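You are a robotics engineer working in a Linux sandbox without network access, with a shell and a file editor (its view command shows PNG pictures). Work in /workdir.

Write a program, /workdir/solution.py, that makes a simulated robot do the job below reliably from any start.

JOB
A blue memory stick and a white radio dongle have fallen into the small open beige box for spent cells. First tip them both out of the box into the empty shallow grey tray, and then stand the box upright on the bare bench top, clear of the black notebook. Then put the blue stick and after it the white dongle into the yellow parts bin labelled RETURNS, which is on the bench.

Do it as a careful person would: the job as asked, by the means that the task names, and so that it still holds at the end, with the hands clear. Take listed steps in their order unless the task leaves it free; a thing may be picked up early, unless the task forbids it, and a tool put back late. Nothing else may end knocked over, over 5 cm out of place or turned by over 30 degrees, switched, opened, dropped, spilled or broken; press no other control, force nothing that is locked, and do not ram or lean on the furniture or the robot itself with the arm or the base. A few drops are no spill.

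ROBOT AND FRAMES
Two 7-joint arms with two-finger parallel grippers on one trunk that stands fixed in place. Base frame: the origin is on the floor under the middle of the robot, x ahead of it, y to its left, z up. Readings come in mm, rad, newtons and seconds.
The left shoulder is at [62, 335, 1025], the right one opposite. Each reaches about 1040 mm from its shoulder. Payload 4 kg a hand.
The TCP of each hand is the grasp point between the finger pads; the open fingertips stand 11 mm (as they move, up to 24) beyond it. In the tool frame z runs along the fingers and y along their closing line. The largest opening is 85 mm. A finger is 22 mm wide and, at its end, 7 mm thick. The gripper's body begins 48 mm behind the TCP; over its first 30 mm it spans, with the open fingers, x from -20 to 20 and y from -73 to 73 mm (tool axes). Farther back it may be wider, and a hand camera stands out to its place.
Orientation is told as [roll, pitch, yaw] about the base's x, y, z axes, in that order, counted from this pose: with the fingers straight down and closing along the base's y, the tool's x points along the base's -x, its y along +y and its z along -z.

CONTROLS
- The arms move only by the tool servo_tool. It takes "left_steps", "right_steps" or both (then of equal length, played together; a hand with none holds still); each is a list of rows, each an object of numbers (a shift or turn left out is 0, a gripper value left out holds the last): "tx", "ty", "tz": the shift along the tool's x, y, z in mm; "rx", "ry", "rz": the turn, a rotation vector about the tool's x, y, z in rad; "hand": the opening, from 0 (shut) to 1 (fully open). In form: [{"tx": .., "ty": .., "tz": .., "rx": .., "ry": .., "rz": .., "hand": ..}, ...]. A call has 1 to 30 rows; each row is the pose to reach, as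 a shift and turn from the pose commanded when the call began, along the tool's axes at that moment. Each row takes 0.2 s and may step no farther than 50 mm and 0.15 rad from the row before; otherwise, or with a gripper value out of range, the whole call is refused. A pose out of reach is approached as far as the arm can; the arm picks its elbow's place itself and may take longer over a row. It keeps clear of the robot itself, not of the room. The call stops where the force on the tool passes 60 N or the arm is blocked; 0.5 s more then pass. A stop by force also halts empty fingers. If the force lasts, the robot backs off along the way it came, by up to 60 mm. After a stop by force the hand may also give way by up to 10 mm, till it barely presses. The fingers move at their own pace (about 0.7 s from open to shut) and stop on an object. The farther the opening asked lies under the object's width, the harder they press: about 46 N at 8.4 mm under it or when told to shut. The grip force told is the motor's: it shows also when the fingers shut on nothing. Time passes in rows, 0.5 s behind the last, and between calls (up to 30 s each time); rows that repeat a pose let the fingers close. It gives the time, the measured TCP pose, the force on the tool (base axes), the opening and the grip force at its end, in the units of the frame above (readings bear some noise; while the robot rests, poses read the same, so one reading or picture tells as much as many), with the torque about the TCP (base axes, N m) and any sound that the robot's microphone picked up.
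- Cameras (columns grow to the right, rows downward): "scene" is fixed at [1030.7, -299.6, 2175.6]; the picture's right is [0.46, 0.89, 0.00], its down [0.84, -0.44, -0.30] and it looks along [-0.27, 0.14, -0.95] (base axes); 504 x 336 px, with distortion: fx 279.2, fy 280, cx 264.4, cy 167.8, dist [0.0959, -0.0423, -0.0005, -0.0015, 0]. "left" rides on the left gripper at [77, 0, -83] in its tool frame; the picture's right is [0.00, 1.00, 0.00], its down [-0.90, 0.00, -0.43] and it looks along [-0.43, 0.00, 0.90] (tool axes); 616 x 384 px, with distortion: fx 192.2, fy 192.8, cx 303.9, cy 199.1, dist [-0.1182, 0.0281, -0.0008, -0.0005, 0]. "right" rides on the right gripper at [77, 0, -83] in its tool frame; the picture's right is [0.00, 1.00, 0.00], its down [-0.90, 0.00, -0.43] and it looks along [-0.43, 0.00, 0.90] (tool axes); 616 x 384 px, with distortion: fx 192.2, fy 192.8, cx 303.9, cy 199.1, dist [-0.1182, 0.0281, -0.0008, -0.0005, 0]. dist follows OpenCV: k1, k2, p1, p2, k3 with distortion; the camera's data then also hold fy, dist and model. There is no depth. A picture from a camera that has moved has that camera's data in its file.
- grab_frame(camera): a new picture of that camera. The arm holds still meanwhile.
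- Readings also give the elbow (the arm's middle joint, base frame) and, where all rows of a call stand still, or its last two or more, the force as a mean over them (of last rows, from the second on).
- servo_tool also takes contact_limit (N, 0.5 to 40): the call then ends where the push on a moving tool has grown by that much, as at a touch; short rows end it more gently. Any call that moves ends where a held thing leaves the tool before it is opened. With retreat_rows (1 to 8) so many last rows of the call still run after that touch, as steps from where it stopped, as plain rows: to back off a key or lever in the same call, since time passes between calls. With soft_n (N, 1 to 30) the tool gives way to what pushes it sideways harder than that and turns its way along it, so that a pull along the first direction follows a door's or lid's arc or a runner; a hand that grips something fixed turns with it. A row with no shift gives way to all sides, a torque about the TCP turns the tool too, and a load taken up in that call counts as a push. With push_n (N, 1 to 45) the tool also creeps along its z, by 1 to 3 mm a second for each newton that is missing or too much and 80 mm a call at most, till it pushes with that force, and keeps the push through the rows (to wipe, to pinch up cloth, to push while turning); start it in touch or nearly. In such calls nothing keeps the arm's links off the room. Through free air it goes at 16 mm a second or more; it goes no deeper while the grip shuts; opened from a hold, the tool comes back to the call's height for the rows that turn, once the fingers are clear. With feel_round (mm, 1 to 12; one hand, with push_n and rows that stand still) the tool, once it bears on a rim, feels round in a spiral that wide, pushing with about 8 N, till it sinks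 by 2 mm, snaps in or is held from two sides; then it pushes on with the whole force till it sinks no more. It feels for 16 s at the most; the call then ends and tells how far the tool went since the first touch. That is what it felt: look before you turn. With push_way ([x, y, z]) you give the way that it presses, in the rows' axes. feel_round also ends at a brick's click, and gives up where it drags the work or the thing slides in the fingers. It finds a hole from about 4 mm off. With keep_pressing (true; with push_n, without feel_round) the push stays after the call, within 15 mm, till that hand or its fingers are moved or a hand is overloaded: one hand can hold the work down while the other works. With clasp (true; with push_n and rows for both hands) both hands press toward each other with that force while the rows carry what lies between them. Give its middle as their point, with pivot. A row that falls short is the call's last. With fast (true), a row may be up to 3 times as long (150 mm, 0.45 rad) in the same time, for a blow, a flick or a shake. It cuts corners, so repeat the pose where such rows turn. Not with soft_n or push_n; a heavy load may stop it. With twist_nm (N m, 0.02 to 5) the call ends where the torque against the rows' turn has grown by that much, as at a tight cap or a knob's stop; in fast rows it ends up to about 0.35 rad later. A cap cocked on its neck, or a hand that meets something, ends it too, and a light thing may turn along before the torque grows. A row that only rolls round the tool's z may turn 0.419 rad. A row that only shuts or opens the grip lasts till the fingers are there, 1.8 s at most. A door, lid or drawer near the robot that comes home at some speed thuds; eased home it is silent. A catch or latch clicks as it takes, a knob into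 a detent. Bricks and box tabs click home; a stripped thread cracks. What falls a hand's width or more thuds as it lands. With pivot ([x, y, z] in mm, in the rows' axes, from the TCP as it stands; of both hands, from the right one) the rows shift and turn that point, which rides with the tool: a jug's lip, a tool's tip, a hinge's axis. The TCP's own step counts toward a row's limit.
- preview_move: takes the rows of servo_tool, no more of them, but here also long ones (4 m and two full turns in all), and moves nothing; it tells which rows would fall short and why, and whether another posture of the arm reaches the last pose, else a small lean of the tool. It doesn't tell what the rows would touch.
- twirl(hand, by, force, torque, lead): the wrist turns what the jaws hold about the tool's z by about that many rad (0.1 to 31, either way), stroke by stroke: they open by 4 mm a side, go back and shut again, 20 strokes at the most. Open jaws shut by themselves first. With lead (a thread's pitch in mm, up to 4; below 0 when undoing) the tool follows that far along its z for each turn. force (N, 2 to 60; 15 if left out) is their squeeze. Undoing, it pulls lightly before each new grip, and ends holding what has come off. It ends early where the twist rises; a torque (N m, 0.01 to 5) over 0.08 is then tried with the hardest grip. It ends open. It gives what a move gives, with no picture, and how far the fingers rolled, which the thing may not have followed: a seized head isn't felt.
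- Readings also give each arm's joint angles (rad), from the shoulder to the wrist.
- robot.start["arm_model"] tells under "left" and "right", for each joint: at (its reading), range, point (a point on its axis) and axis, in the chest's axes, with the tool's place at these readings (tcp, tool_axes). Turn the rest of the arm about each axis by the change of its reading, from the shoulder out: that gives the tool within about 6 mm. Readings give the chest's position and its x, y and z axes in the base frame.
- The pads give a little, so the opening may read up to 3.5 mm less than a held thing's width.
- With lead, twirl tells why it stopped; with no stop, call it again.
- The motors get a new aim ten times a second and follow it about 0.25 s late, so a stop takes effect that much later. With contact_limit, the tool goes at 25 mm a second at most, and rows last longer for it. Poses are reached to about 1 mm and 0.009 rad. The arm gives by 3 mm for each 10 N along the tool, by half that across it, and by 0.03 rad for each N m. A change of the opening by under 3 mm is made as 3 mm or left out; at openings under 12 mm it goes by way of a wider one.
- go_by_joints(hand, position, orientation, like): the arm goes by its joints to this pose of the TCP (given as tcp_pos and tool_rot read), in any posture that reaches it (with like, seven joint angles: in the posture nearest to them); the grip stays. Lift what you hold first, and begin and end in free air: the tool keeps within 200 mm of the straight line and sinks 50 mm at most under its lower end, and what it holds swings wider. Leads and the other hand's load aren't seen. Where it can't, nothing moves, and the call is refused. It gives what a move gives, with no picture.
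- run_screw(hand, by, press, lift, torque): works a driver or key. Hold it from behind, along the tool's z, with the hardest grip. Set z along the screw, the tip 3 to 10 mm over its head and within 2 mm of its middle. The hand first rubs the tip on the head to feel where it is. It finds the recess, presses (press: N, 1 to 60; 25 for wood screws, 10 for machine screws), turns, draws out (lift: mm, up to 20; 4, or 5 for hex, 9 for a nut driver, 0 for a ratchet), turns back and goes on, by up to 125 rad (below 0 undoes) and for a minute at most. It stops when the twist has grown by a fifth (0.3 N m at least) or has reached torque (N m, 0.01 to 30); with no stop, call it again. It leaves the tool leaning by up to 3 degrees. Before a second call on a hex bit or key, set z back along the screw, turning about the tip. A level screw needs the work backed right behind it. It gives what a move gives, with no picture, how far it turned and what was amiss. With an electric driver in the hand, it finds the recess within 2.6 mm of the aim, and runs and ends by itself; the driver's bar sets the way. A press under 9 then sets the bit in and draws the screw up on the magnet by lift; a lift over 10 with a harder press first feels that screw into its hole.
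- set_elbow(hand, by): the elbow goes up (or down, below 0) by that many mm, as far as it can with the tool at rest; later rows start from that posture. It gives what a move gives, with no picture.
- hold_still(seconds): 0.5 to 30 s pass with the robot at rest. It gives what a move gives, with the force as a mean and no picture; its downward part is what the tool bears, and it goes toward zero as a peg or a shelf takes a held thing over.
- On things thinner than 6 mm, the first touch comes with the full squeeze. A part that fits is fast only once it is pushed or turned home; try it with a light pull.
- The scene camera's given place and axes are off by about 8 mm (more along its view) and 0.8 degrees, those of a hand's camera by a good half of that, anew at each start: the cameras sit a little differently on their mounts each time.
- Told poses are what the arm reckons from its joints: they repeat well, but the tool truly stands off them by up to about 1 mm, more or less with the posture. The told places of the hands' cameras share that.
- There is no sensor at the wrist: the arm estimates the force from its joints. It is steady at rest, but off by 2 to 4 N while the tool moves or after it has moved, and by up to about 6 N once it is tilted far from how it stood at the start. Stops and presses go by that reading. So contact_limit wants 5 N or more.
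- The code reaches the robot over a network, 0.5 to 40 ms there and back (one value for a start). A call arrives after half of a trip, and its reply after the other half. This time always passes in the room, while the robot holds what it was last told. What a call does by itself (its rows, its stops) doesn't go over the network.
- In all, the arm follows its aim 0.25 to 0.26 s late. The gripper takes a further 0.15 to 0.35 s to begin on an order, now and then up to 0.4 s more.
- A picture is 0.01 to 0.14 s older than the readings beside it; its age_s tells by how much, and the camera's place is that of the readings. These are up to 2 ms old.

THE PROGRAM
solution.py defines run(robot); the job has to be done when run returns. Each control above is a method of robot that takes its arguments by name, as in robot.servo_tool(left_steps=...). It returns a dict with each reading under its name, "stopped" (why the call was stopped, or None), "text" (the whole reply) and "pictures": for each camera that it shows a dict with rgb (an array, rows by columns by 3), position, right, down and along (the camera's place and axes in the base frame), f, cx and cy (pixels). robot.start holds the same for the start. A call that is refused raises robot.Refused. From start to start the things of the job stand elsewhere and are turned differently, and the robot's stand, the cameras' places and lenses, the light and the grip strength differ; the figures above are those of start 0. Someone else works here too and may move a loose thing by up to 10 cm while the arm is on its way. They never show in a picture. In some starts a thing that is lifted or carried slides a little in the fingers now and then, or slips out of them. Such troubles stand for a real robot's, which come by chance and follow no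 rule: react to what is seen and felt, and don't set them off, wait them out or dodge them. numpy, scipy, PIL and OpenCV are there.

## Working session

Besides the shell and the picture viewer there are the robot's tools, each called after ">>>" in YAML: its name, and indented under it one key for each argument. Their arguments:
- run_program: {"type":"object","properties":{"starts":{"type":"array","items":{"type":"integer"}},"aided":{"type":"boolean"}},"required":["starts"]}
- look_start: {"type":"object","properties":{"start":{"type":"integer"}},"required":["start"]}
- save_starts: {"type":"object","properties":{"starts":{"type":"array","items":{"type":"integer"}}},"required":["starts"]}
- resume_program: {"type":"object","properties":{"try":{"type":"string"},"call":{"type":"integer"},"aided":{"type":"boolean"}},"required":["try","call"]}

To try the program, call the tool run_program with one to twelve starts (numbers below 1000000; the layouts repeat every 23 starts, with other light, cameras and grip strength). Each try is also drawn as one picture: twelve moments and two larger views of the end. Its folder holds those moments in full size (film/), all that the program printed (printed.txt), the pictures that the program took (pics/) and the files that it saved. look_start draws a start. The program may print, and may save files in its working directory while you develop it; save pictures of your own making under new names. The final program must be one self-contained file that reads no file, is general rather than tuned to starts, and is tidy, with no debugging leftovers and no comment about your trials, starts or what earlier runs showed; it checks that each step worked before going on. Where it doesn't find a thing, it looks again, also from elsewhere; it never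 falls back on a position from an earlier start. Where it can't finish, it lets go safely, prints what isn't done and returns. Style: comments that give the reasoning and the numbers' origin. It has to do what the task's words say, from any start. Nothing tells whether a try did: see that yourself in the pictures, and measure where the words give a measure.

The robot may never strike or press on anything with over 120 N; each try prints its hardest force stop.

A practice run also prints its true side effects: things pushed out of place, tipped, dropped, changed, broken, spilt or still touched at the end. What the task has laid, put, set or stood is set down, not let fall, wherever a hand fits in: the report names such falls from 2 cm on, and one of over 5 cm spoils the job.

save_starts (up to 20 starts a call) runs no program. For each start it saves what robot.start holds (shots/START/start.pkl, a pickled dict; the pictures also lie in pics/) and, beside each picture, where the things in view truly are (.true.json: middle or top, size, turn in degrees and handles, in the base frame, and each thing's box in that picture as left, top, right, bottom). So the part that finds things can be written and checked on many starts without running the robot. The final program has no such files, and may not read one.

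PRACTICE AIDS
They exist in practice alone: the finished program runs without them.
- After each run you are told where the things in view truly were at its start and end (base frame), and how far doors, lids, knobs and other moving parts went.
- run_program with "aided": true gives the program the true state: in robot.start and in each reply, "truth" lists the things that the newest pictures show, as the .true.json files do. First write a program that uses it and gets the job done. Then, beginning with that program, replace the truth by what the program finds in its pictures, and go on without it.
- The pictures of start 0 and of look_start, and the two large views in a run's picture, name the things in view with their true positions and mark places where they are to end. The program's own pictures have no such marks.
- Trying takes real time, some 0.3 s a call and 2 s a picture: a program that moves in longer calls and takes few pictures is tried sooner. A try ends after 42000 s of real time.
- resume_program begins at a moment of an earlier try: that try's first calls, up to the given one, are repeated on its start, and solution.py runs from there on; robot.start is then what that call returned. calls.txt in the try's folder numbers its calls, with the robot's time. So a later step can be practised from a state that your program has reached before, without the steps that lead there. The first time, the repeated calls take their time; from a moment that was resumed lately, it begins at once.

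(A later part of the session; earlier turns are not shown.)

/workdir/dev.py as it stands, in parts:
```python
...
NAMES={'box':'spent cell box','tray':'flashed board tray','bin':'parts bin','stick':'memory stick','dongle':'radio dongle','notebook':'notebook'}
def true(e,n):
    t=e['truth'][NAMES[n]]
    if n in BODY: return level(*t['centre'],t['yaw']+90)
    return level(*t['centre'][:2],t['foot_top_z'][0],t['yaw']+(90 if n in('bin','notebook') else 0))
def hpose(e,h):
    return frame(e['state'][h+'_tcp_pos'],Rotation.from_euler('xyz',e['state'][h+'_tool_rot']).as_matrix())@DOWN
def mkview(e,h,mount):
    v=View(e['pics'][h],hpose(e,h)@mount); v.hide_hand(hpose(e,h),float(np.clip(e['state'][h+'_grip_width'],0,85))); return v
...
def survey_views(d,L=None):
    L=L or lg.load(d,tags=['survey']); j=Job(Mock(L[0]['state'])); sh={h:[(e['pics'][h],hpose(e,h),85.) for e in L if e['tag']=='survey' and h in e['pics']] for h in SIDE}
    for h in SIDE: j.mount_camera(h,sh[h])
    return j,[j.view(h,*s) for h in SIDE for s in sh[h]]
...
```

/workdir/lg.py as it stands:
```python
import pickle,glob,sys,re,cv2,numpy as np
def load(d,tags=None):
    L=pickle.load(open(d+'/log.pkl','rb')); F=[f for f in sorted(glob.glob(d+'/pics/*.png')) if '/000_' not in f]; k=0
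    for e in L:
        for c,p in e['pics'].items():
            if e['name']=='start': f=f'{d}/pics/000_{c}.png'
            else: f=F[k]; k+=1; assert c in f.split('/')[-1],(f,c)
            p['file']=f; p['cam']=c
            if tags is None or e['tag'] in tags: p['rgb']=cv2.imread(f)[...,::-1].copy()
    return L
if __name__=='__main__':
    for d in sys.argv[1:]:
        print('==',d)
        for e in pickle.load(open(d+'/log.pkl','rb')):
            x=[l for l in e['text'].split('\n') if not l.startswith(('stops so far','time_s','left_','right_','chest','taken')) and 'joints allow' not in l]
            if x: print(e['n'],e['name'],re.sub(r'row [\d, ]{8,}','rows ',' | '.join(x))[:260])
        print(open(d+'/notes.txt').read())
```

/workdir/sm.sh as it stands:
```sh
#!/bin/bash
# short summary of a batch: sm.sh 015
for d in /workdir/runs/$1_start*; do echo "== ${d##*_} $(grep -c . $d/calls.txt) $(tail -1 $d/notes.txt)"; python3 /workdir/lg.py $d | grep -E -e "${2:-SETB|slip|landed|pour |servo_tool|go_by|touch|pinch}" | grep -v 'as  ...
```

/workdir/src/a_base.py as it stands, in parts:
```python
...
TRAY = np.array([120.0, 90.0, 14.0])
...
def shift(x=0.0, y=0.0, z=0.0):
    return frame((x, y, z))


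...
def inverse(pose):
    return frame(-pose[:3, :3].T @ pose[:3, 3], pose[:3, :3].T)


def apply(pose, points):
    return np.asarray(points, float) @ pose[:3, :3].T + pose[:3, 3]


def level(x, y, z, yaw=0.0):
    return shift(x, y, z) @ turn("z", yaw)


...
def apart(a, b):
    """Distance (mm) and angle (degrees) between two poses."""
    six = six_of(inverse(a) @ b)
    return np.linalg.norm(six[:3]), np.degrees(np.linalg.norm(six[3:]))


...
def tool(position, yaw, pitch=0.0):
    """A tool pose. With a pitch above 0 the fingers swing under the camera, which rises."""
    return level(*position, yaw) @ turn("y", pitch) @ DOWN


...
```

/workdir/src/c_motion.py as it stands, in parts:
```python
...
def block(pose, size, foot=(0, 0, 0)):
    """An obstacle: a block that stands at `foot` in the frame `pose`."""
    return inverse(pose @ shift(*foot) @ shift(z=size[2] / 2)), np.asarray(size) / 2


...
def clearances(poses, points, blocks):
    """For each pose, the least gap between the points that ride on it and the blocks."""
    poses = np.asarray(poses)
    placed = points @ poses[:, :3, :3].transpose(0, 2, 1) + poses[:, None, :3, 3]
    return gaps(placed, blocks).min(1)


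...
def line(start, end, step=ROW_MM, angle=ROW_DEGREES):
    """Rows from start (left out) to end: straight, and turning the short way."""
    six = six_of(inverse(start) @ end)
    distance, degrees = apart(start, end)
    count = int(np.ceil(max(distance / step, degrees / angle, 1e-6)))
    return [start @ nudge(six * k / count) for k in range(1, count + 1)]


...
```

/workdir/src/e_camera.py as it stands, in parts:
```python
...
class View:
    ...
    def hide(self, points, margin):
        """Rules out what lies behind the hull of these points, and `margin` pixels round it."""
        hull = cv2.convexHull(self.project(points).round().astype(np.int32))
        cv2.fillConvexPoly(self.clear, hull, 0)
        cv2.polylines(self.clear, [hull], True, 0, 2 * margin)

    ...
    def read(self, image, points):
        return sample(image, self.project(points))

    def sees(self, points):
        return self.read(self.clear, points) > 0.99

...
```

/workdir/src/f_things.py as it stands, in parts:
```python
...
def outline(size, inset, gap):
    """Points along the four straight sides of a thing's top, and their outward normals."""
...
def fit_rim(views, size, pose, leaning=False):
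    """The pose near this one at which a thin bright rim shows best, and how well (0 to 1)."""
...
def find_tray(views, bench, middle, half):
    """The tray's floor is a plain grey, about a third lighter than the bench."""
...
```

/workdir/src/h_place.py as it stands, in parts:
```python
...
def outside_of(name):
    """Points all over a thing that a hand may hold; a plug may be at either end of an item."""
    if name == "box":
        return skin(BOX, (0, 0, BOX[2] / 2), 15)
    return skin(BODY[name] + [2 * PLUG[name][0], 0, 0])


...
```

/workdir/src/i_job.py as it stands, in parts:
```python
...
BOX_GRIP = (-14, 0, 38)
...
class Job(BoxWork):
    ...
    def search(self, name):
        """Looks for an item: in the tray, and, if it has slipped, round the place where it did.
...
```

>>> run_program:
  starts: [49,52,54,56,57,58,59,60,61,62]
  aided: true

```text
start 49: the program ran to its end; ended at 313 s after 164 calls; force stops 0; side effects: none; picture: runs/019_start49/film.png
truly, at the start (base frame, mm): spent cell box middle [480.0, 200.0, 953.0], turned 0.0 degrees; flashed board tray middle [398.0, 31.0, 917.0], turned 20.0 degrees; bench top top [630.0, -90.0, 910.0], turned -90.0 degrees; parts bin middle [428.0, -172.0, 972.0], turned 60.0 degrees; radio dongle middle [476.0, 200.0, 939.0], turned -90.0 degrees; notebook middle [490.0, 210.0, 916.0], turned -90.0 degrees; case lid middle [645.0, -150.0, 945.0], turned -90.0 degrees; field case middle [645.0, -150.0, 927.0], turned -90.0 degrees; pen middle [630.0, 30.0, 915.0], turned -78.0 degrees
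truly, at the end (base frame, mm): spent cell box middle [520.0, 397.0, 940.0], turned 30.0 degrees; flashed board tray middle [398.0, 31.0, 917.0], turned 20.0 degrees; bench top top [630.0, -90.0, 910.0], turned -90.0 degrees; memory stick middle [478.0, -165.0, 918.0], turned 35.0 degrees; parts bin middle [428.0, -172.0, 972.0], turned 60.0 degrees; radio dongle middle [404.0, -180.0, 918.0], turned 10.0 degrees; microfibre cloth middle [563.0, 658.0, 921.0], its own corners [[453.0, 751.0, 922.0], [468.0, 554.0, 921.0], [666.0, 568.0, 921.0], [651.0, 765.0, 921.0]], 100% lying open; soldering iron middle [670.0, -571.0, 949.0], turned -90.0 degrees; iron rest middle [670.0, -588.0, 937.0], turned -90.0 degrees; mug middle [750.0, 590.0, 967.0], turned 110.0 degrees; radio board middle [682.0, 442.0, 918.0], turned -88.0 degrees; iron cord middle [732.0, -506.0, 917.0]; blank board tray middle [710.0, 405.0, 917.0], turned -90.0 degrees; radio board middle [682.0, 368.0, 918.0], turned -93.0 degrees; radio board middle [739.0, 442.0, 918.0], turned -89.0 degrees
truly, parts that move: flash button slides from 0 (shut) to 2 (open) mm: -0 at the start, -0 to -0 on the way, -0 at the end; start button slides from 0 (shut) to 2 (open) mm: -0 at the start, -0 to -0 on the way, -0 at the end; analyser switch turns from -12 (shut) to 12 (open) degrees: -12 at the start, -12 to -12 on the way, -12 at the end
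The job is done.

start 52: the program ran to its end; ended at 363 s after 213 calls; force stops 0; side effects: none; picture: runs/019_start52/film.png
truly, at the start (base frame, mm): spent cell box middle [480.0, 200.0, 953.0], turned 0.0 degrees; flashed board tray middle [530.0, -42.0, 917.0], turned 95.0 degrees; bench top top [630.0, -90.0, 910.0], turned -90.0 degrees; parts bin middle [441.0, -273.0, 972.0], turned 64.0 degrees; radio dongle middle [476.0, 200.0, 939.0], turned -90.0 degrees; notebook middle [490.0, 210.0, 916.0], turned -90.0 degrees; case lid middle [645.0, -150.0, 945.0], turned -90.0 degrees; field case middle [645.0, -150.0, 927.0], turned -90.0 degrees; pen middle [630.0, 30.0, 915.0], turned -78.0 degrees
truly, at the end (base frame, mm): spent cell box middle [484.0, 399.0, 940.0], turned -75.0 degrees; flashed board tray middle [530.0, -42.0, 917.0], turned 95.0 degrees; bench top top [630.0, -90.0, 910.0], turned -90.0 degrees; memory stick middle [504.0, -319.0, 918.0], turned -174.0 degrees; parts bin middle [441.0, -273.0, 972.0], turned 64.0 degrees; microfibre cloth middle [563.0, 658.0, 921.0], its own corners [[453.0, 751.0, 922.0], [468.0, 554.0, 921.0], [666.0, 568.0, 921.0], [651.0, 765.0, 921.0]], 100% lying open; soldering iron middle [670.0, -571.0, 949.0], turned -90.0 degrees; iron rest middle [670.0, -588.0, 937.0], turned -90.0 degrees; mug middle [750.0, 590.0, 967.0], turned 110.0 degrees; radio board middle [682.0, 442.0, 918.0], turned -88.0 degrees; iron cord middle [732.0, -506.0, 917.0]; blank board tray middle [710.0, 405.0, 917.0], turned -90.0 degrees; radio board middle [682.0, 368.0, 918.0], turned -93.0 degrees; radio board middle [739.0, 442.0, 918.0], turned -89.0 degrees
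truly, parts that move: flash button slides from 0 (shut) to 2 (open) mm: -0 at the start, -0 to -0 on the way, -0 at the end; sweep button slides from 0 (shut) to 2 (open) mm: -0 at the start, -0 to -0 on the way, -0 at the end; analyser switch turns from -12 (shut) to 12 (open) degrees: -12 at the start, -12 to -12 on the way, -12 at the end; start button slides from 0 (shut) to 2 (open) mm: -0 at the start, -0 to -0 on the way, -0 at the end
Setback: the stick slipped out of the fingers.
Setback: the dongle slipped out of the fingers.
The job is done.

start 54: the program ran to its end; ended at 333 s after 189 calls; force stops 0; side effects: none; picture: runs/019_start54/film.png
truly, at the start (base frame, mm): spent cell box middle [480.0, 200.0, 953.0], turned 0.0 degrees; flashed board tray middle [425.0, -103.0, 917.0], turned -49.0 degrees; bench top top [630.0, -90.0, 910.0], turned -90.0 degrees; parts bin middle [441.0, -365.0, 972.0], turned 143.0 degrees; radio dongle middle [476.0, 200.0, 939.0], turned -90.0 degrees; notebook middle [490.0, 210.0, 916.0], turned -90.0 degrees; case lid middle [645.0, -150.0, 945.0], turned -90.0 degrees; field case middle [645.0, -150.0, 927.0], turned -90.0 degrees; pen middle [630.0, 30.0, 915.0], turned -78.0 degrees
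truly, at the end (base frame, mm): spent cell box middle [465.0, 394.0, 940.0], turned 76.0 degrees; flashed board tray middle [425.0, -103.0, 917.0], turned -49.0 degrees; bench top top [630.0, -90.0, 910.0], turned -90.0 degrees; memory stick middle [462.0, -297.0, 918.0], turned -167.0 degrees; parts bin middle [441.0, -365.0, 972.0], turned 143.0 degrees; radio dongle middle [455.0, -404.0, 918.0], turned -62.0 degrees; microfibre cloth middle [563.0, 658.0, 921.0], its own corners [[453.0, 751.0, 922.0], [468.0, 554.0, 921.0], [666.0, 568.0, 921.0], [651.0, 765.0, 921.0]], 100% lying open; soldering iron middle [670.0, -571.0, 949.0], turned -90.0 degrees; iron rest middle [670.0, -588.0, 937.0], turned -90.0 degrees; mug middle [750.0, 590.0, 967.0], turned 110.0 degrees; radio board middle [682.0, 442.0, 918.0], turned -88.0 degrees; iron cord middle [732.0, -506.0, 917.0]; blank board tray middle [710.0, 405.0, 917.0], turned -90.0 degrees; radio board middle [682.0, 368.0, 918.0], turned -93.0 degrees; radio board middle [739.0, 442.0, 918.0], turned -89.0 degrees
truly, parts that move: flash button slides from 0 (shut) to 2 (open) mm: -0 at the start, -0 to -0 on the way, -0 at the end
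Setback: the box slipped out of the fingers.
The job is done.

start 56: the program ran to its end; ended at 299 s after 164 calls; force stops 0; side effects: none; picture: runs/019_start56/film.png
truly, at the start (base frame, mm): spent cell box middle [530.0, 250.0, 953.0], turned 0.0 degrees; flashed board tray middle [513.0, 59.0, 917.0], turned -63.0 degrees; bench top top [680.0, -40.0, 910.0], turned -90.0 degrees; parts bin middle [480.0, -159.0, 972.0], turned -106.0 degrees; radio dongle middle [526.0, 250.0, 939.0], turned -90.0 degrees; notebook middle [540.0, 260.0, 916.0], turned -90.0 degrees; case lid middle [695.0, -100.0, 945.0], turned -90.0 degrees
truly, at the end (base frame, mm): spent cell box middle [515.0, 447.0, 940.0], turned -76.0 degrees; flashed board tray middle [513.0, 59.0, 917.0], turned -63.0 degrees; bench top top [680.0, -40.0, 910.0], turned -90.0 degrees; memory stick middle [501.0, -146.0, 918.0], turned 24.0 degrees; parts bin middle [480.0, -159.0, 972.0], turned -106.0 degrees; radio dongle middle [424.0, -124.0, 918.0], turned -156.0 degrees; microfibre cloth middle [613.0, 708.0, 921.0], its own corners [[503.0, 801.0, 922.0], [518.0, 604.0, 921.0], [716.0, 618.0, 921.0], [701.0, 815.0, 921.0]], 100% lying open; soldering iron middle [720.0, -521.0, 949.0], turned -90.0 degrees; iron rest middle [720.0, -538.0, 937.0], turned -90.0 degrees; radio board middle [732.0, 492.0, 918.0], turned -88.0 degrees; mug middle [800.0, 640.0, 967.0], turned 110.0 degrees; radio board middle [732.0, 418.0, 918.0], turned -93.0 degrees
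truly, parts that move: flash button slides from 0 (shut) to 2 (open) mm: -0 at the start, -0 to -0 on the way, -0 at the end; sweep button slides from 0 (shut) to 2 (open) mm: -0 at the start, -0 to -0 on the way, -0 at the end; start button slides from 0 (shut) to 2 (open) mm: -0 at the start, -0 to -0 on the way, -0 at the end; analyser switch turns from -12 (shut) to 12 (open) degrees: -12 at the start, -12 to -12 on the way, -12 at the end
The job is done.

start 57: the program ran to its end; ended at 315 s after 163 calls; force stops 0; side effects: none; picture: runs/019_start57/film.png
truly, at the start (base frame, mm): spent cell box middle [480.0, 200.0, 953.0], turned 0.0 degrees; flashed board tray middle [508.0, 47.0, 917.0], turned 149.0 degrees; bench top top [630.0, -90.0, 910.0], turned -90.0 degrees; parts bin middle [499.0, -203.0, 972.0], turned -179.0 degrees; radio dongle middle [476.0, 200.0, 939.0], turned -90.0 degrees; notebook middle [490.0, 210.0, 916.0], turned -90.0 degrees; case lid middle [645.0, -150.0, 945.0], turned -90.0 degrees; field case middle [645.0, -150.0, 927.0], turned -90.0 degrees; pen middle [630.0, 30.0, 915.0], turned -78.0 degrees; battery lead middle [685.0, 6.0, 934.0]
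truly, at the end (base frame, mm): spent cell box middle [466.0, 396.0, 940.0], turned -90.0 degrees; flashed board tray middle [508.0, 47.0, 917.0], turned 149.0 degrees; bench top top [630.0, -90.0, 910.0], turned -90.0 degrees; memory stick middle [521.0, -217.0, 918.0], turned 131.0 degrees; parts bin middle [499.0, -203.0, 972.0], turned -179.0 degrees; radio dongle middle [480.0, -166.0, 918.0], turned -49.0 degrees; microfibre cloth middle [563.0, 658.0, 921.0], its own corners [[453.0, 751.0, 922.0], [468.0, 554.0, 921.0], [666.0, 568.0, 921.0], [651.0, 765.0, 921.0]], 100% lying open; soldering iron middle [670.0, -571.0, 949.0], turned -90.0 degrees; iron rest middle [670.0, -588.0, 937.0], turned -90.0 degrees; mug middle [750.0, 590.0, 967.0], turned 110.0 degrees; radio board middle [682.0, 442.0, 918.0], turned -88.0 degrees; iron cord middle [732.0, -506.0, 917.0]; blank board tray middle [710.0, 405.0, 917.0], turned -90.0 degrees; radio board middle [682.0, 368.0, 918.0], turned -93.0 degrees; radio board middle [739.0, 442.0, 918.0], turned -89.0 degrees
truly, parts that move: flash button slides from 0 (shut) to 2 (open) mm: -0 at the start, -0 to -0 on the way, -0 at the end; sweep button slides from 0 (shut) to 2 (open) mm: -0 at the start, -0 to -0 on the way, -0 at the end; analyser switch turns from -12 (shut) to 12 (open) degrees: -12 at the start, -12 to -12 on the way, -12 at the end; start button slides from 0 (shut) to 2 (open) mm: -0 at the start, -0 to -0 on the way, -0 at the end; mode dial turns from -55 (shut) to 55 (open) degrees: -55 at the start, -55 to -55 on the way, -55 at the end
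The job is done.

start 58: the program ran to its end; ended at 324 s after 177 calls; force stops 0; side effects: none; picture: runs/019_start58/film.png
truly, at the start (base frame, mm): spent cell box middle [580.0, 200.0, 953.0], turned 0.0 degrees; flashed board tray middle [576.0, -18.0, 917.0], turned -63.0 degrees; bench top top [730.0, -90.0, 910.0], turned -90.0 degrees; parts bin middle [546.0, -385.0, 972.0], turned -137.0 degrees; radio dongle middle [576.0, 200.0, 939.0], turned -90.0 degrees; notebook middle [590.0, 210.0, 916.0], turned -90.0 degrees
truly, at the end (base frame, mm): spent cell box middle [548.0, 407.0, 940.0], turned 45.0 degrees; flashed board tray middle [568.0, -24.0, 917.0], turned -60.0 degrees; bench top top [730.0, -90.0, 910.0], turned -90.0 degrees; memory stick middle [549.0, -412.0, 918.0], turned 173.0 degrees; parts bin middle [546.0, -385.0, 972.0], turned -137.0 degrees; radio dongle middle [494.0, -392.0, 918.0], turned -115.0 degrees; microfibre cloth middle [663.0, 658.0, 921.0], its own corners [[553.0, 751.0, 922.0], [568.0, 554.0, 921.0], [766.0, 568.0, 921.0], [751.0, 765.0, 921.0]], 100% lying open; soldering iron middle [770.0, -571.0, 949.0], turned -90.0 degrees; iron rest middle [770.0, -588.0, 937.0], turned -90.0 degrees
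truly, parts that move: flash button slides from 0 (shut) to 2 (open) mm: -0 at the start, -0 to -0 on the way, -0 at the end; start button slides from 0 (shut) to 2 (open) mm: -0 at the start, -0 to -0 on the way, -0 at the end; top bench drawer slides from 0 (shut) to 380 (open) mm: 0 at the start, 0 to 0 on the way, 0 at the end
Setback: the dongle slipped out of the fingers.
The job is done.

start 59: the program ran to its end; ended at 297 s after 164 calls; force stops 0; side effects: none; picture: runs/019_start59/film.png
truly, at the start (base frame, mm): spent cell box middle [480.0, 150.0, 953.0], turned 0.0 degrees; flashed board tray middle [469.0, -36.0, 917.0], turned 60.0 degrees; bench top top [630.0, -140.0, 910.0], turned -90.0 degrees; memory stick middle [478.0, 150.0, 931.0], turned -90.0 degrees; parts bin middle [470.0, -453.0, 972.0], turned 45.0 degrees; radio dongle middle [476.0, 150.0, 939.0], turned -90.0 degrees; notebook middle [490.0, 160.0, 916.0], turned -90.0 degrees; case lid middle [645.0, -200.0, 945.0], turned -90.0 degrees; field case middle [645.0, -200.0, 927.0], turned -90.0 degrees
truly, at the end (base frame, mm): spent cell box middle [466.0, 344.0, 940.0], turned -90.0 degrees; flashed board tray middle [469.0, -37.0, 917.0], turned 60.0 degrees; bench top top [630.0, -140.0, 910.0], turned -90.0 degrees; memory stick middle [500.0, -450.0, 918.0], turned 175.0 degrees; parts bin middle [470.0, -453.0, 972.0], turned 45.0 degrees; radio dongle middle [426.0, -435.0, 918.0], turned -85.0 degrees; microfibre cloth middle [563.0, 608.0, 921.0], its own corners [[453.0, 701.0, 922.0], [468.0, 504.0, 921.0], [666.0, 518.0, 921.0], [651.0, 715.0, 921.0]], 100% lying open; soldering iron middle [670.0, -621.0, 949.0], turned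 -90.0 degrees; iron rest middle [670.0, -638.0, 937.0], turned -90.0 degrees; mug middle [750.0, 540.0, 967.0], turned 110.0 degrees; iron cord middle [732.0, -556.0, 917.0]; radio board middle [682.0, 392.0, 918.0], turned -88.0 degrees
truly, parts that move: laptop enter key slides from 0 (shut) to 2 (open) mm: -0 at the start, -0 to -0 on the way, -0 at the end; laptop backspace key slides from 0 (shut) to 2 (open) mm: -0 at the start, -0 to -0 on the way, -0 at the end; laptop delete key slides from 0 (shut) to 2 (open) mm: -0 at the start, -0 to -0 on the way, -0 at the end; flash button slides from 0 (shut) to 2 (open) mm: -0 at the start, -0 to -0 on the way, -0 at the end; start button slides from 0 (shut) to 2 (open) mm: -0 at the start, -0 to -0 on the way, -0 at the end; sweep button slides from 0 (shut) to 2 (open) mm: -0 at the start, -0 to -0 on the way, -0 at the end; analyser switch turns from -12 (shut) to 12 (open) degrees: -12 at the start, -12 to -12 on the way, -12 at the end
The job is done.

start 60: the program ran to its end; ended at 311 s after 164 calls; force stops 0; side effects: none; picture: runs/019_start60/film.png
truly, at the start (base frame, mm): spent cell box middle [580.0, 250.0, 953.0], turned 0.0 degrees; flashed board tray middle [560.0, 38.0, 917.0], turned -25.0 degrees; bench top top [730.0, -40.0, 910.0], turned -90.0 degrees; parts bin middle [515.0, -348.0, 972.0], turned -147.0 degrees; radio dongle middle [576.0, 250.0, 939.0], turned -90.0 degrees; notebook middle [590.0, 260.0, 916.0], turned -90.0 degrees
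truly, at the end (base frame, mm): spent cell box middle [547.0, 447.0, 940.0], turned -75.0 degrees; flashed board tray middle [560.0, 38.0, 917.0], turned -25.0 degrees; bench top top [730.0, -40.0, 910.0], turned -90.0 degrees; parts bin middle [515.0, -348.0, 972.0], turned -147.0 degrees; radio dongle middle [499.0, -385.0, 918.0], turned -122.0 degrees; microfibre cloth middle [663.0, 708.0, 921.0], its own corners [[553.0, 801.0, 922.0], [568.0, 604.0, 921.0], [766.0, 618.0, 921.0], [751.0, 815.0, 921.0]], 100% lying open; soldering iron middle [770.0, -521.0, 949.0], turned -90.0 degrees; iron rest middle [770.0, -538.0, 937.0], turned -90.0 degrees
truly, parts that move: flash button slides from 0 (shut) to 2 (open) mm: -0 at the start, -0 to -0 on the way, -0 at the end; start button slides from 0 (shut) to 2 (open) mm: -0 at the start, -0 to -0 on the way, -0 at the end; sweep button slides from 0 (shut) to 2 (open) mm: -0 at the start, -0 to -0 on the way, -0 at the end; analyser switch turns from -12 (shut) to 12 (open) degrees: -12 at the start, -12 to -12 on the way, -12 at the end
The job is done.

start 61: the program ran to its end; ended at 309 s after 164 calls; force stops 0; side effects: none; picture: runs/019_start61/film.png
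truly, at the start (base frame, mm): spent cell box middle [530.0, 200.0, 953.0], turned 0.0 degrees; flashed board tray middle [541.0, -50.0, 917.0], turned -118.0 degrees; bench top top [680.0, -90.0, 910.0], turned -90.0 degrees; parts bin middle [512.0, -297.0, 972.0], turned 81.0 degrees; radio dongle middle [526.0, 200.0, 939.0], turned -90.0 degrees; notebook middle [540.0, 210.0, 916.0], turned -90.0 degrees; case lid middle [695.0, -150.0, 945.0], turned -90.0 degrees
truly, at the end (base frame, mm): spent cell box middle [498.0, 397.0, 940.0], turned -75.0 degrees; flashed board tray middle [541.0, -50.0, 917.0], turned -118.0 degrees; bench top top [680.0, -90.0, 910.0], turned -90.0 degrees; memory stick middle [577.0, -287.0, 918.0], turned 131.0 degrees; parts bin middle [512.0, -297.0, 972.0], turned 81.0 degrees; radio dongle middle [543.0, -341.0, 918.0], turned 56.0 degrees; microfibre cloth middle [613.0, 658.0, 921.0], its own corners [[503.0, 751.0, 922.0], [518.0, 554.0, 921.0], [716.0, 568.0, 921.0], [701.0, 765.0, 921.0]], 100% lying open; soldering iron middle [720.0, -571.0, 949.0], turned -90.0 degrees; iron rest middle [720.0, -588.0, 937.0], turned -90.0 degrees; mug middle [800.0, 590.0, 967.0], turned 110.0 degrees; radio board middle [732.0, 442.0, 918.0], turned -88.0 degrees
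truly, parts that move: flash button slides from 0 (shut) to 2 (open) mm: -0 at the start, -0 to -0 on the way, -0 at the end; sweep button slides from 0 (shut) to 2 (open) mm: -0 at the start, -0 to -0 on the way, -0 at the end
The job is done.

start 62: the program ran to its end; ended at 309 s after 163 calls; force stops 0; side effects: none; picture: runs/019_start62/film.png
truly, at the start (base frame, mm): spent cell box middle [480.0, 150.0, 953.0], turned 0.0 degrees; flashed board tray middle [501.0, -3.0, 917.0], turned 37.0 degrees; bench top top [630.0, -140.0, 910.0], turned -90.0 degrees; memory stick middle [478.0, 150.0, 931.0], turned -90.0 degrees; parts bin middle [448.0, -234.0, 972.0], turned 38.0 degrees; radio dongle middle [476.0, 150.0, 939.0], turned -90.0 degrees; notebook middle [490.0, 160.0, 916.0], turned -90.0 degrees; case lid middle [645.0, -200.0, 945.0], turned -90.0 degrees; pen middle [630.0, -20.0, 915.0], turned -78.0 degrees; field case middle [645.0, -200.0, 927.0], turned -90.0 degrees; battery lead middle [685.0, -44.0, 934.0]
truly, at the end (base frame, mm): spent cell box middle [465.0, 339.0, 940.0], turned -90.0 degrees; flashed board tray middle [501.0, -3.0, 917.0], turned 37.0 degrees; bench top top [630.0, -140.0, 910.0], turned -90.0 degrees; memory stick middle [478.0, -239.0, 918.0], turned -91.0 degrees; parts bin middle [448.0, -234.0, 972.0], turned 38.0 degrees; radio dongle middle [475.0, -298.0, 918.0], turned -11.0 degrees; microfibre cloth middle [563.0, 608.0, 921.0], its own corners [[453.0, 701.0, 922.0], [468.0, 504.0, 921.0], [666.0, 518.0, 921.0], [651.0, 715.0, 921.0]], 100% lying open; soldering iron middle [670.0, -621.0, 949.0], turned -90.0 degrees; iron rest middle [670.0, -638.0, 937.0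], turned -90.0 degrees; iron cord middle [732.0, -556.0, 917.0]; mug middle [750.0, 540.0, 967.0], turned 110.0 degrees; radio board middle [682.0, 392.0, 918.0], turned -88.0 degrees
truly, parts that move: laptop enter key slides from 0 (shut) to 2 (open) mm: -0 at the start, -0 to -0 on the way, -0 at the end; laptop backspace key slides from 0 (shut) to 2 (open) mm: -0 at the start, -0 to -0 on the way, -0 at the end; laptop delete key slides from 0 (shut) to 2 (open) mm: -0 at the start, -0 to -0 on the way, -0 at the end; flash button slides from 0 (shut) to 2 (open) mm: -0 at the start, -0 to -0 on the way, -0 at the end; sweep button slides from 0 (shut) to 2 (open) mm: -0 at the start, -0 to -0 on the way, -0 at the end; start button slides from 0 (shut) to 2 (open) mm: -0 at the start, -0 to -0 on the way, -0 at the end
The job is done.
```

```bash
cd /workdir && ./sm.sh 019 'SETB|slip|landed|upright|spot|servo_tool|go_by|touch|press' | cut -c1-130 | grep -v "left the tool"; for s in 52 60; do python3 lg.py runs/019_start$s | tail -7 | cut -c1-120; done; python3 lg.py runs/019_start58 | sed -n '/landed/,$p' | cut -c1-110 | grep -v strength
```

```text
== start49 164 cpu 49
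[73] landed stick [10.69, -19.5, 8.36] -19.64
[73] landed dongle [4.45, 5.78, 7.29] -9.11
[77] upright 0 30.0
[79] spot [520.09, 396.3, 909.67] 30.0 54
== start52 213 cpu 71
[73] landed stick [10.48, -1.76, 12.37] -9.96
[73] landed dongle [8.25, 2.13, 15.75] -12.0
[77] upright -15 -75.0
[79] spot [484.56, 396.72, 911.24] -75.0 494
[141] slip stick [506.26, -282.56, 1029.26] 14.12 12.4
[141] SETBACK the stick slipped out of the fingers
[189] slip dongle [470.82, -249.52, 981.0] 14.16 34.4
[189] SETBACK the dongle slipped out of the fingers
== start54 189 cpu 52
[73] landed stick [27.08, -13.38, 9.44] -17.77
[73] landed dongle [3.51, 16.59, 8.32] 6.83
[76] upright -45 90.0
[78] slip box [463.85, 396.63, 945.43] 0.13 61.2
[78] SETBACK the box slipped out of the fingers
[103] spot [465.94, 396.07, 910.24] 75.0 783
== start56 164 cpu 50
[73] landed stick [34.35, -10.41, 8.38] 5.99
[73] landed dongle [-5.21, 13.52, 7.56] 12.03
[77] upright 0 -75.0
[79] spot [515.68, 445.84, 910.49] -75.0 497
== start57 163 cpu 50
[73] landed stick [-29.67, 3.56, 7.86] 1.57
[73] landed dongle [10.97, 6.33, 7.38] 1.64
[76] upright 0 -90.0
[78] spot [465.47, 396.29, 911.18] -90.0 407
== start58 177 cpu 59
[73] landed stick [25.17, -12.97, 7.82] -11.82
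[73] landed dongle [-4.25, 19.96, 8.07] -5.11
[76] upright 0 45.0
[78] spot [548.89, 407.77, 910.63] 45.0 609
[153] slip dongle [494.75, -382.62, 1034.79] 14.01 34.4
[153] SETBACK the dongle slipped out of the fingers
== start59 164 cpu 45
[74] landed stick [-12.16, 9.97, 8.48] -24.65
[74] landed dongle [36.23, 7.32, 7.08] 2.32
[77] upright 0 -90.0
[79] spot [465.95, 346.5, 911.02] -90.0 423
== start60 164 cpu 50
[73] landed stick [23.58, 2.51, 7.4] -7.47
[73] landed dongle [-7.92, -16.34, 7.4] -21.11
[76] upright 0 -75.0
[78] spot [547.01, 445.9, 910.69] -75.0 527
== start61 164 cpu 50
[74] landed stick [29.66, 0.82, 9.2] -1.36
[74] landed dongle [-16.22, 24.81, 7.99] 18.59
[77] upright 0 -75.0
[79] spot [497.09, 396.83, 911.29] -75.0 497
== start62 163 cpu 51
[73] landed stick [21.01, -5.98, 8.48] 19.17
[73] landed dongle [-6.36, 19.18, 8.12] 7.11
[76] upright 0 -90.0
[78] spot [465.22, 340.19, 910.23] -90.0 379
[206] SEE dongle none [461.0, -222.0, 918.0]
[211] stick strength 0.41
[211] dongle strength 0.57
[211] see stick [-0.38, 1.3, -1.26] slope/roll [-0.0, 0.0] [914.0, 922.0]
[211] see dongle [-2.49, 3.16, 11.72] slope/roll [27.0, -37.0] [914.0, 923.0]
cpu 71

[154] down 2.71
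[162] stick strength 0.45
[162] dongle strength 0.89
[162] see stick [-0.46, -2.05, 0.21] slope/roll [0.0, -0.0] [914.0, 922.0]
[162] see dongle [-0.49, -1.34, 0.84] slope/roll [-0.0, 0.0] [914.0, 923.0]
cpu 50

[73] landed stick [25.17, -12.97, 7.82] -11.82
[73] landed dongle [-4.25, 19.96, 8.07] -5.11
[74] held 0.65 0.77 [0.5, -0.12, 0.5] -1.03
[76] upright 0 45.0
[78] spot [548.89, 407.77, 910.63] 45.0 609
[79] held 0.8 1.74 [-0.09, -0.49, 0.67] 0.16
[80] down True 0.03
[89] see box [1.02, 0.14, -0.2] 0.13
[96] see bin [-1.05, 0.79, 0.63] -0.33
[106] see tray [-0.28, -0.58, 0.36] -0.19
[106] see stick [0.27, -0.81, 0.22] slope/roll [1.0, -8.0] [914.0, 922.0]
[106] see dongle [0.33, -0.07, -0.7] slope/roll [-0.0, 0.0] [914.0, 923.0]
[109] pinch stick 0 11.96 6.28 31.99 18.99
[112] closed 15.49 17.9 17.1
[116] place 11.18 [20.37, -15.0, 37.56, -0.28, 0.13, 2.26]
[117] binfit 22213.0 2.24 0.01
[119] down -4.09
[127] see stick [-0.53, -1.11, -0.76] slope/roll [0.0, 0.0] [914.0, 922.0]
[127] SEE dongle none [550.0, -39.0, 918.0]
[132] see bin [0.46, -2.75, -0.64] 0.16
[142] see tray [-0.22, -1.4, 0.91] -0.21
[142] SEE stick none [549.0, -412.0, 918.0]
[142] see dongle [0.59, -0.64, -0.25] slope/roll [-0.0, -0.0] [914.0, 923.0]
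[145] pinch dongle 0 11.39 6.5 51.04 38.04
[148] closed 34.54 38.1 18.2
[151] place 6.29 [-40.73, -30.0, 31.17, -0.25, 0.16, 2.0]
[152] binfit 29418.0 0.7 0.68
[153] slip dongle [494.75, -382.62, 1034.79] 14.01 34.4
[153] SETBACK the dongle slipped out of the fingers
[160] see bin [-0.84, 0.71, -0.09] -0.41
[170] see tray [-0.25, -0.39, 0.53] -0.19
[170] SEE stick none [549.0, -412.0, 918.0]
[170] SEE dongle none [494.0, -392.0, 918.0]
[175] see stick [-1.24, 1.6, -1.1] slope/roll [-0.0, 0.0] [914.0, 922.0]
[175] see dongle [0.6, 2.88, 5.43] slope/roll [11.0, -14.0] [914.0, 923.0]
cpu 59
```

```bash
cd /workdir && cat /tmp/tm.py | head -20; python3 /tmp/tm.py 019 2>&1 | cut -c1-200| tail -15; python3 lg.py runs/019_start58 | sed -n '/grasp/,/landed/p' | cut -c1-110 | grep -v strength
```

```text
import pickle,glob,sys,numpy as np
for d in sorted(glob.glob(f'/workdir/runs/{sys.argv[1]}_*')):
    L=pickle.load(open(d+'/log.pkl','rb')); last={}
    for e in L:
        for n in ('flashed board tray','parts bin','notebook'):
            t=e.get('seen',{}).get(n)
            if t:
                c=np.array(t['centre'])
                if n in last and np.abs(c-last[n]).max()>1.5: print(d[-2:],e['n'],e['tag'],n,c-last[n])
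                last[n]=c
58 46 tray flashed board tray [-8. -7.  0.]
[39] grasp left -50 0
[40] pre 0.55 2.48
[44] held 0.87 3.12 [-0.39, -0.77, -0.34] -0.69
[49] see tray [-0.93, -0.72, 1.81] 1.06
[49] binfit 10938.0 0.67 0.08
[50] held 0.81 20.98 [4.0, 0.29, 2.41] -5.67
[50] plans left 52 0.53
[52] pour 120.0 38 -1.06 [0.0, 0.0] 0.59
[53] held 0.81 2.53 [0.11, 0.71, 0.87] -1.14
[55] held 0.86 5.25 [0.22, 0.06, -0.48] -0.22
[57] held 0.89 0.09 [0.31, -0.66, -1.42] -0.13
[59] held 0.9 0.55 [0.27, -0.16, -0.86] -0.38
[61] held 0.9 0.56 [-0.17, -0.51, -1.19] 0.01
[63] held 0.89 0.32 [0.18, -0.87, -0.89] -0.35
[73] see tray [1.27, -1.19, 1.63] -0.14
[73] see stick [1.71, -0.44, -0.03] slope/roll [0.0, 0.0] [914.0, 922.0]
[73] see dongle [1.91, -0.38, 0.22] slope/roll [-0.0, 0.0] [914.0, 923.0]
[73] landed stick [25.17, -12.97, 7.82] -11.82
```

```bash
cd /workdir && cat > /tmp/j.py <<'E'
from dev import *
for d,n0,n1 in (('019_start58',44,46),('015_start44',46,48)):
    L=lg.load('runs/'+d,tags=[]); E={e['n']:e for e in L if 'state' in e}
    for n in range(n0-1,n1+5):
        if n in E:
            e=E[n]; t=e['seen'].get(NAMES['box']); p=hpose(e,'left')
            print(d[-2:],n,e['name'],p[:3,3],e['state']['left_force'],t and apply(inverse(p),t['centre']),t and t['tilt'],e['seen'].get(NAMES['tray'],{}).get('centre'))
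    a,b=hpose(E[n0],'left'),hpose(E[n1],'left')
    pts=apply(inverse(tool(BOX_GRIP,0,-50)),outside_of('box'))
    print(clearances(line(a,b,20,10),pts,[block(true(E[n0],'tray'),TRAY)]).round())
E
python3 - < /tmp/j.py
```

```text
58 43 servo_tool [567.5 200.1 992.7] [0.2, 0.6, -0.8] [-5.42  0.77 18.34] 1 [576.0, -18.0, 917.0]
58 44 grab_frame [567.5 200.1 992.7] [0.2, 0.6, -0.8] [-5.42  0.77 18.34] 1 [576.0, -18.0, 917.0]
58 46 servo_tool [ 594.2  -24.8 1021.9] [0.1, 2.4, 0.5] [13.27  0.01 35.87] 56 [568.0, -25.0, 917.0]
58 47 grab_frame [ 594.2  -24.8 1021.9] [0.1, 2.4, 0.5] [13.27  0.01 35.87] 56 [568.0, -25.0, 917.0]
58 48 servo_tool [ 623.8   23.3 1020.7] [0.6, 4.0, 1.3] [13.73 -0.26 35.73] 56 [568.0, -25.0, 917.0]
58 49 grab_frame [ 623.8   23.3 1020.7] [0.6, 4.0, 1.3] [13.73 -0.26 35.73] 56 [568.0, -25.0, 917.0]
58 50 grab_frame [ 623.8   23.3 1020.7] [0.6, 4.0, 1.3] [13.73 -0.26 35.73] 56 [568.0, -25.0, 917.0]
[96. 79. 63. 48. 38. 33. 28. 24. 25. 25. 27. 28.]
44 45 servo_tool [516.1 250.2 991.8] [1.0, 0.1, -1.4] [-6.29 -0.24 18.08] 0 [554.0, 29.0, 917.0]
44 46 grab_frame [516.1 250.2 991.8] [1.0, 0.1, -1.4] [-6.29 -0.24 18.08] 0 [554.0, 29.0, 917.0]
44 48 servo_tool [ 610.8   -3.1 1020.5] [1.1, 0.6, 1.1] [-1.43  0.09 58.49] 40 [548.0, 26.0, 917.0]
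44 49 grab_frame [ 610.8   -3.1 1020.5] [1.1, 0.6, 1.1] [-1.43  0.09 58.49] 40 [548.0, 26.0, 917.0]
44 50 servo_tool [ 610.7   64.6 1020.3] [1.8, -0.5, 3.8] [-1.07  0.39 58.3 ] 40 [548.0, 26.0, 917.0]
44 51 grab_frame [ 610.7   64.6 1020.3] [1.8, -0.5, 3.8] [-1.07  0.39 58.3 ] 40 [548.0, 26.0, 917.0]
44 52 grab_frame [ 610.7   64.6 1020.3] [1.8, -0.5, 3.8] [-1.07  0.39 58.3 ] 40 [548.0, 26.0, 917.0]
[103.  85.  68.  52.  38.  29.  28.  27.  26.  25.  25.  25.  26.  28.]
```

```bash
cd /workdir && cat > /tmp/j.py <<'E'
from dev import *
import re
ims=[]
for d in sorted(glob.glob('runs/019_*')+glob.glob('runs/016_*')):
    m=re.search(r'\[(\d+)\] pour',open(d+'/notes.txt').read())
    if not m: continue
    n=int(m.group(1))+1
    L=lg.load(d,tags=['survey','held']); j,_=survey_views(d,L)
    e=[e for e in L if e['n']==n][0]; h=list(e['pics'])[0]
    v=mkview(e,h,j.mounts[h]); v.hide(apply(hpose(e,h)@inverse(tool(BOX_GRIP,0,-49)),outside_of('box')),6)
    t=true(e,'tray'); pts,_=outline(TRAY,1.2,3.)
    p,s=fit_rim([v],TRAY,t@shift(z=1)); t0=time.time()
    f=find_tray([v],910,t[:2,3],np.array([120,120]))
    off=[fit_rim([v],TRAY,t@level(*o))[1] for o in ((25,0,1,0),(-25,0,1,0),(0,25,1,0),(0,-25,1,0),(30,30,1,15),(-60,40,1,20))]
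    print(d[5:],'vis %.2f'%v.sees(apply(t,pts)).mean(),'s %.2f'%s,'d %.1f'%apart(p,t)[0],None if f is None else (f[:3,3]-t[:3,3]).round(),np.round(off,2))
    if len(ims)<4: ims.append(e['pics'][h]['rgb'])
cv2.imwrite('m1.png',np.vstack([np.hstack(ims[:2]),np.hstack(ims[2:])])[...,::-1])
E
python3 - < /tmp/j.py
```

```text
016_start26 vis 0.04 s 0.07 d 0.7 None [0.03 0.   0.05 0.   0.04 0.  ]
016_start47 vis 0.08 s 0.05 d 4.5 None [0.06 0.   0.   0.02 0.   0.  ]
016_start48 vis 0.03 s 0.07 d 3.8 None [0.   0.07 0.   0.05 0.   0.  ]
016_start49 vis 0.04 s 0.08 d 2.9 None [0.05 0.   0.06 0.   0.04 0.  ]
016_start50 vis 0.00 s 0.00 d 8.1 None [0.   0.   0.04 0.   0.05 0.05]
016_start51 vis 0.00 s 0.00 d 8.1 None [0.04 0.   0.   0.   0.1  0.  ]
016_start53 vis 0.00 s 0.00 d 8.1 None [0.03 0.   0.   0.   0.   0.  ]
016_start54 vis 0.05 s 0.02 d 1.1 None [0.04 0.   0.   0.02 0.   0.  ]
016_start55 vis 0.00 s 0.00 d 8.1 None [0.   0.   0.02 0.   0.04 0.  ]
019_start49 vis 0.05 s 0.10 d 2.8 None [0.07 0.   0.06 0.   0.05 0.  ]
019_start52 vis 0.00 s 0.00 d 8.1 None [0.   0.   0.   0.03 0.   0.  ]
019_start54 vis 0.09 s 0.20 d 12.6 None [0.21 0.21 0.05 0.   0.07 0.02]
019_start56 vis 0.06 s 0.11 d 3.5 None [0.08 0.03 0.04 0.   0.04 0.01]
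019_start57 vis 0.01 s 0.00 d 5.3 None [0.   0.05 0.11 0.01 0.   0.06]
019_start58 vis 0.10 s 0.17 d 5.6 None [0.17 0.18 0.03 0.   0.06 0.02]
019_start59 vis 0.00 s 0.00 d 8.1 None [0.   0.   0.02 0.   0.07 0.  ]
019_start60 vis 0.03 s 0.03 d 9.5 None [0.07 0.   0.   0.04 0.   0.  ]
019_start61 vis 0.03 s 0.08 d 4.0 None [0.   0.04 0.   0.05 0.   0.  ]
019_start62 vis 0.03 s 0.04 d 1.3 None [0.04 0.   0.   0.06 0.   0.  ]
```

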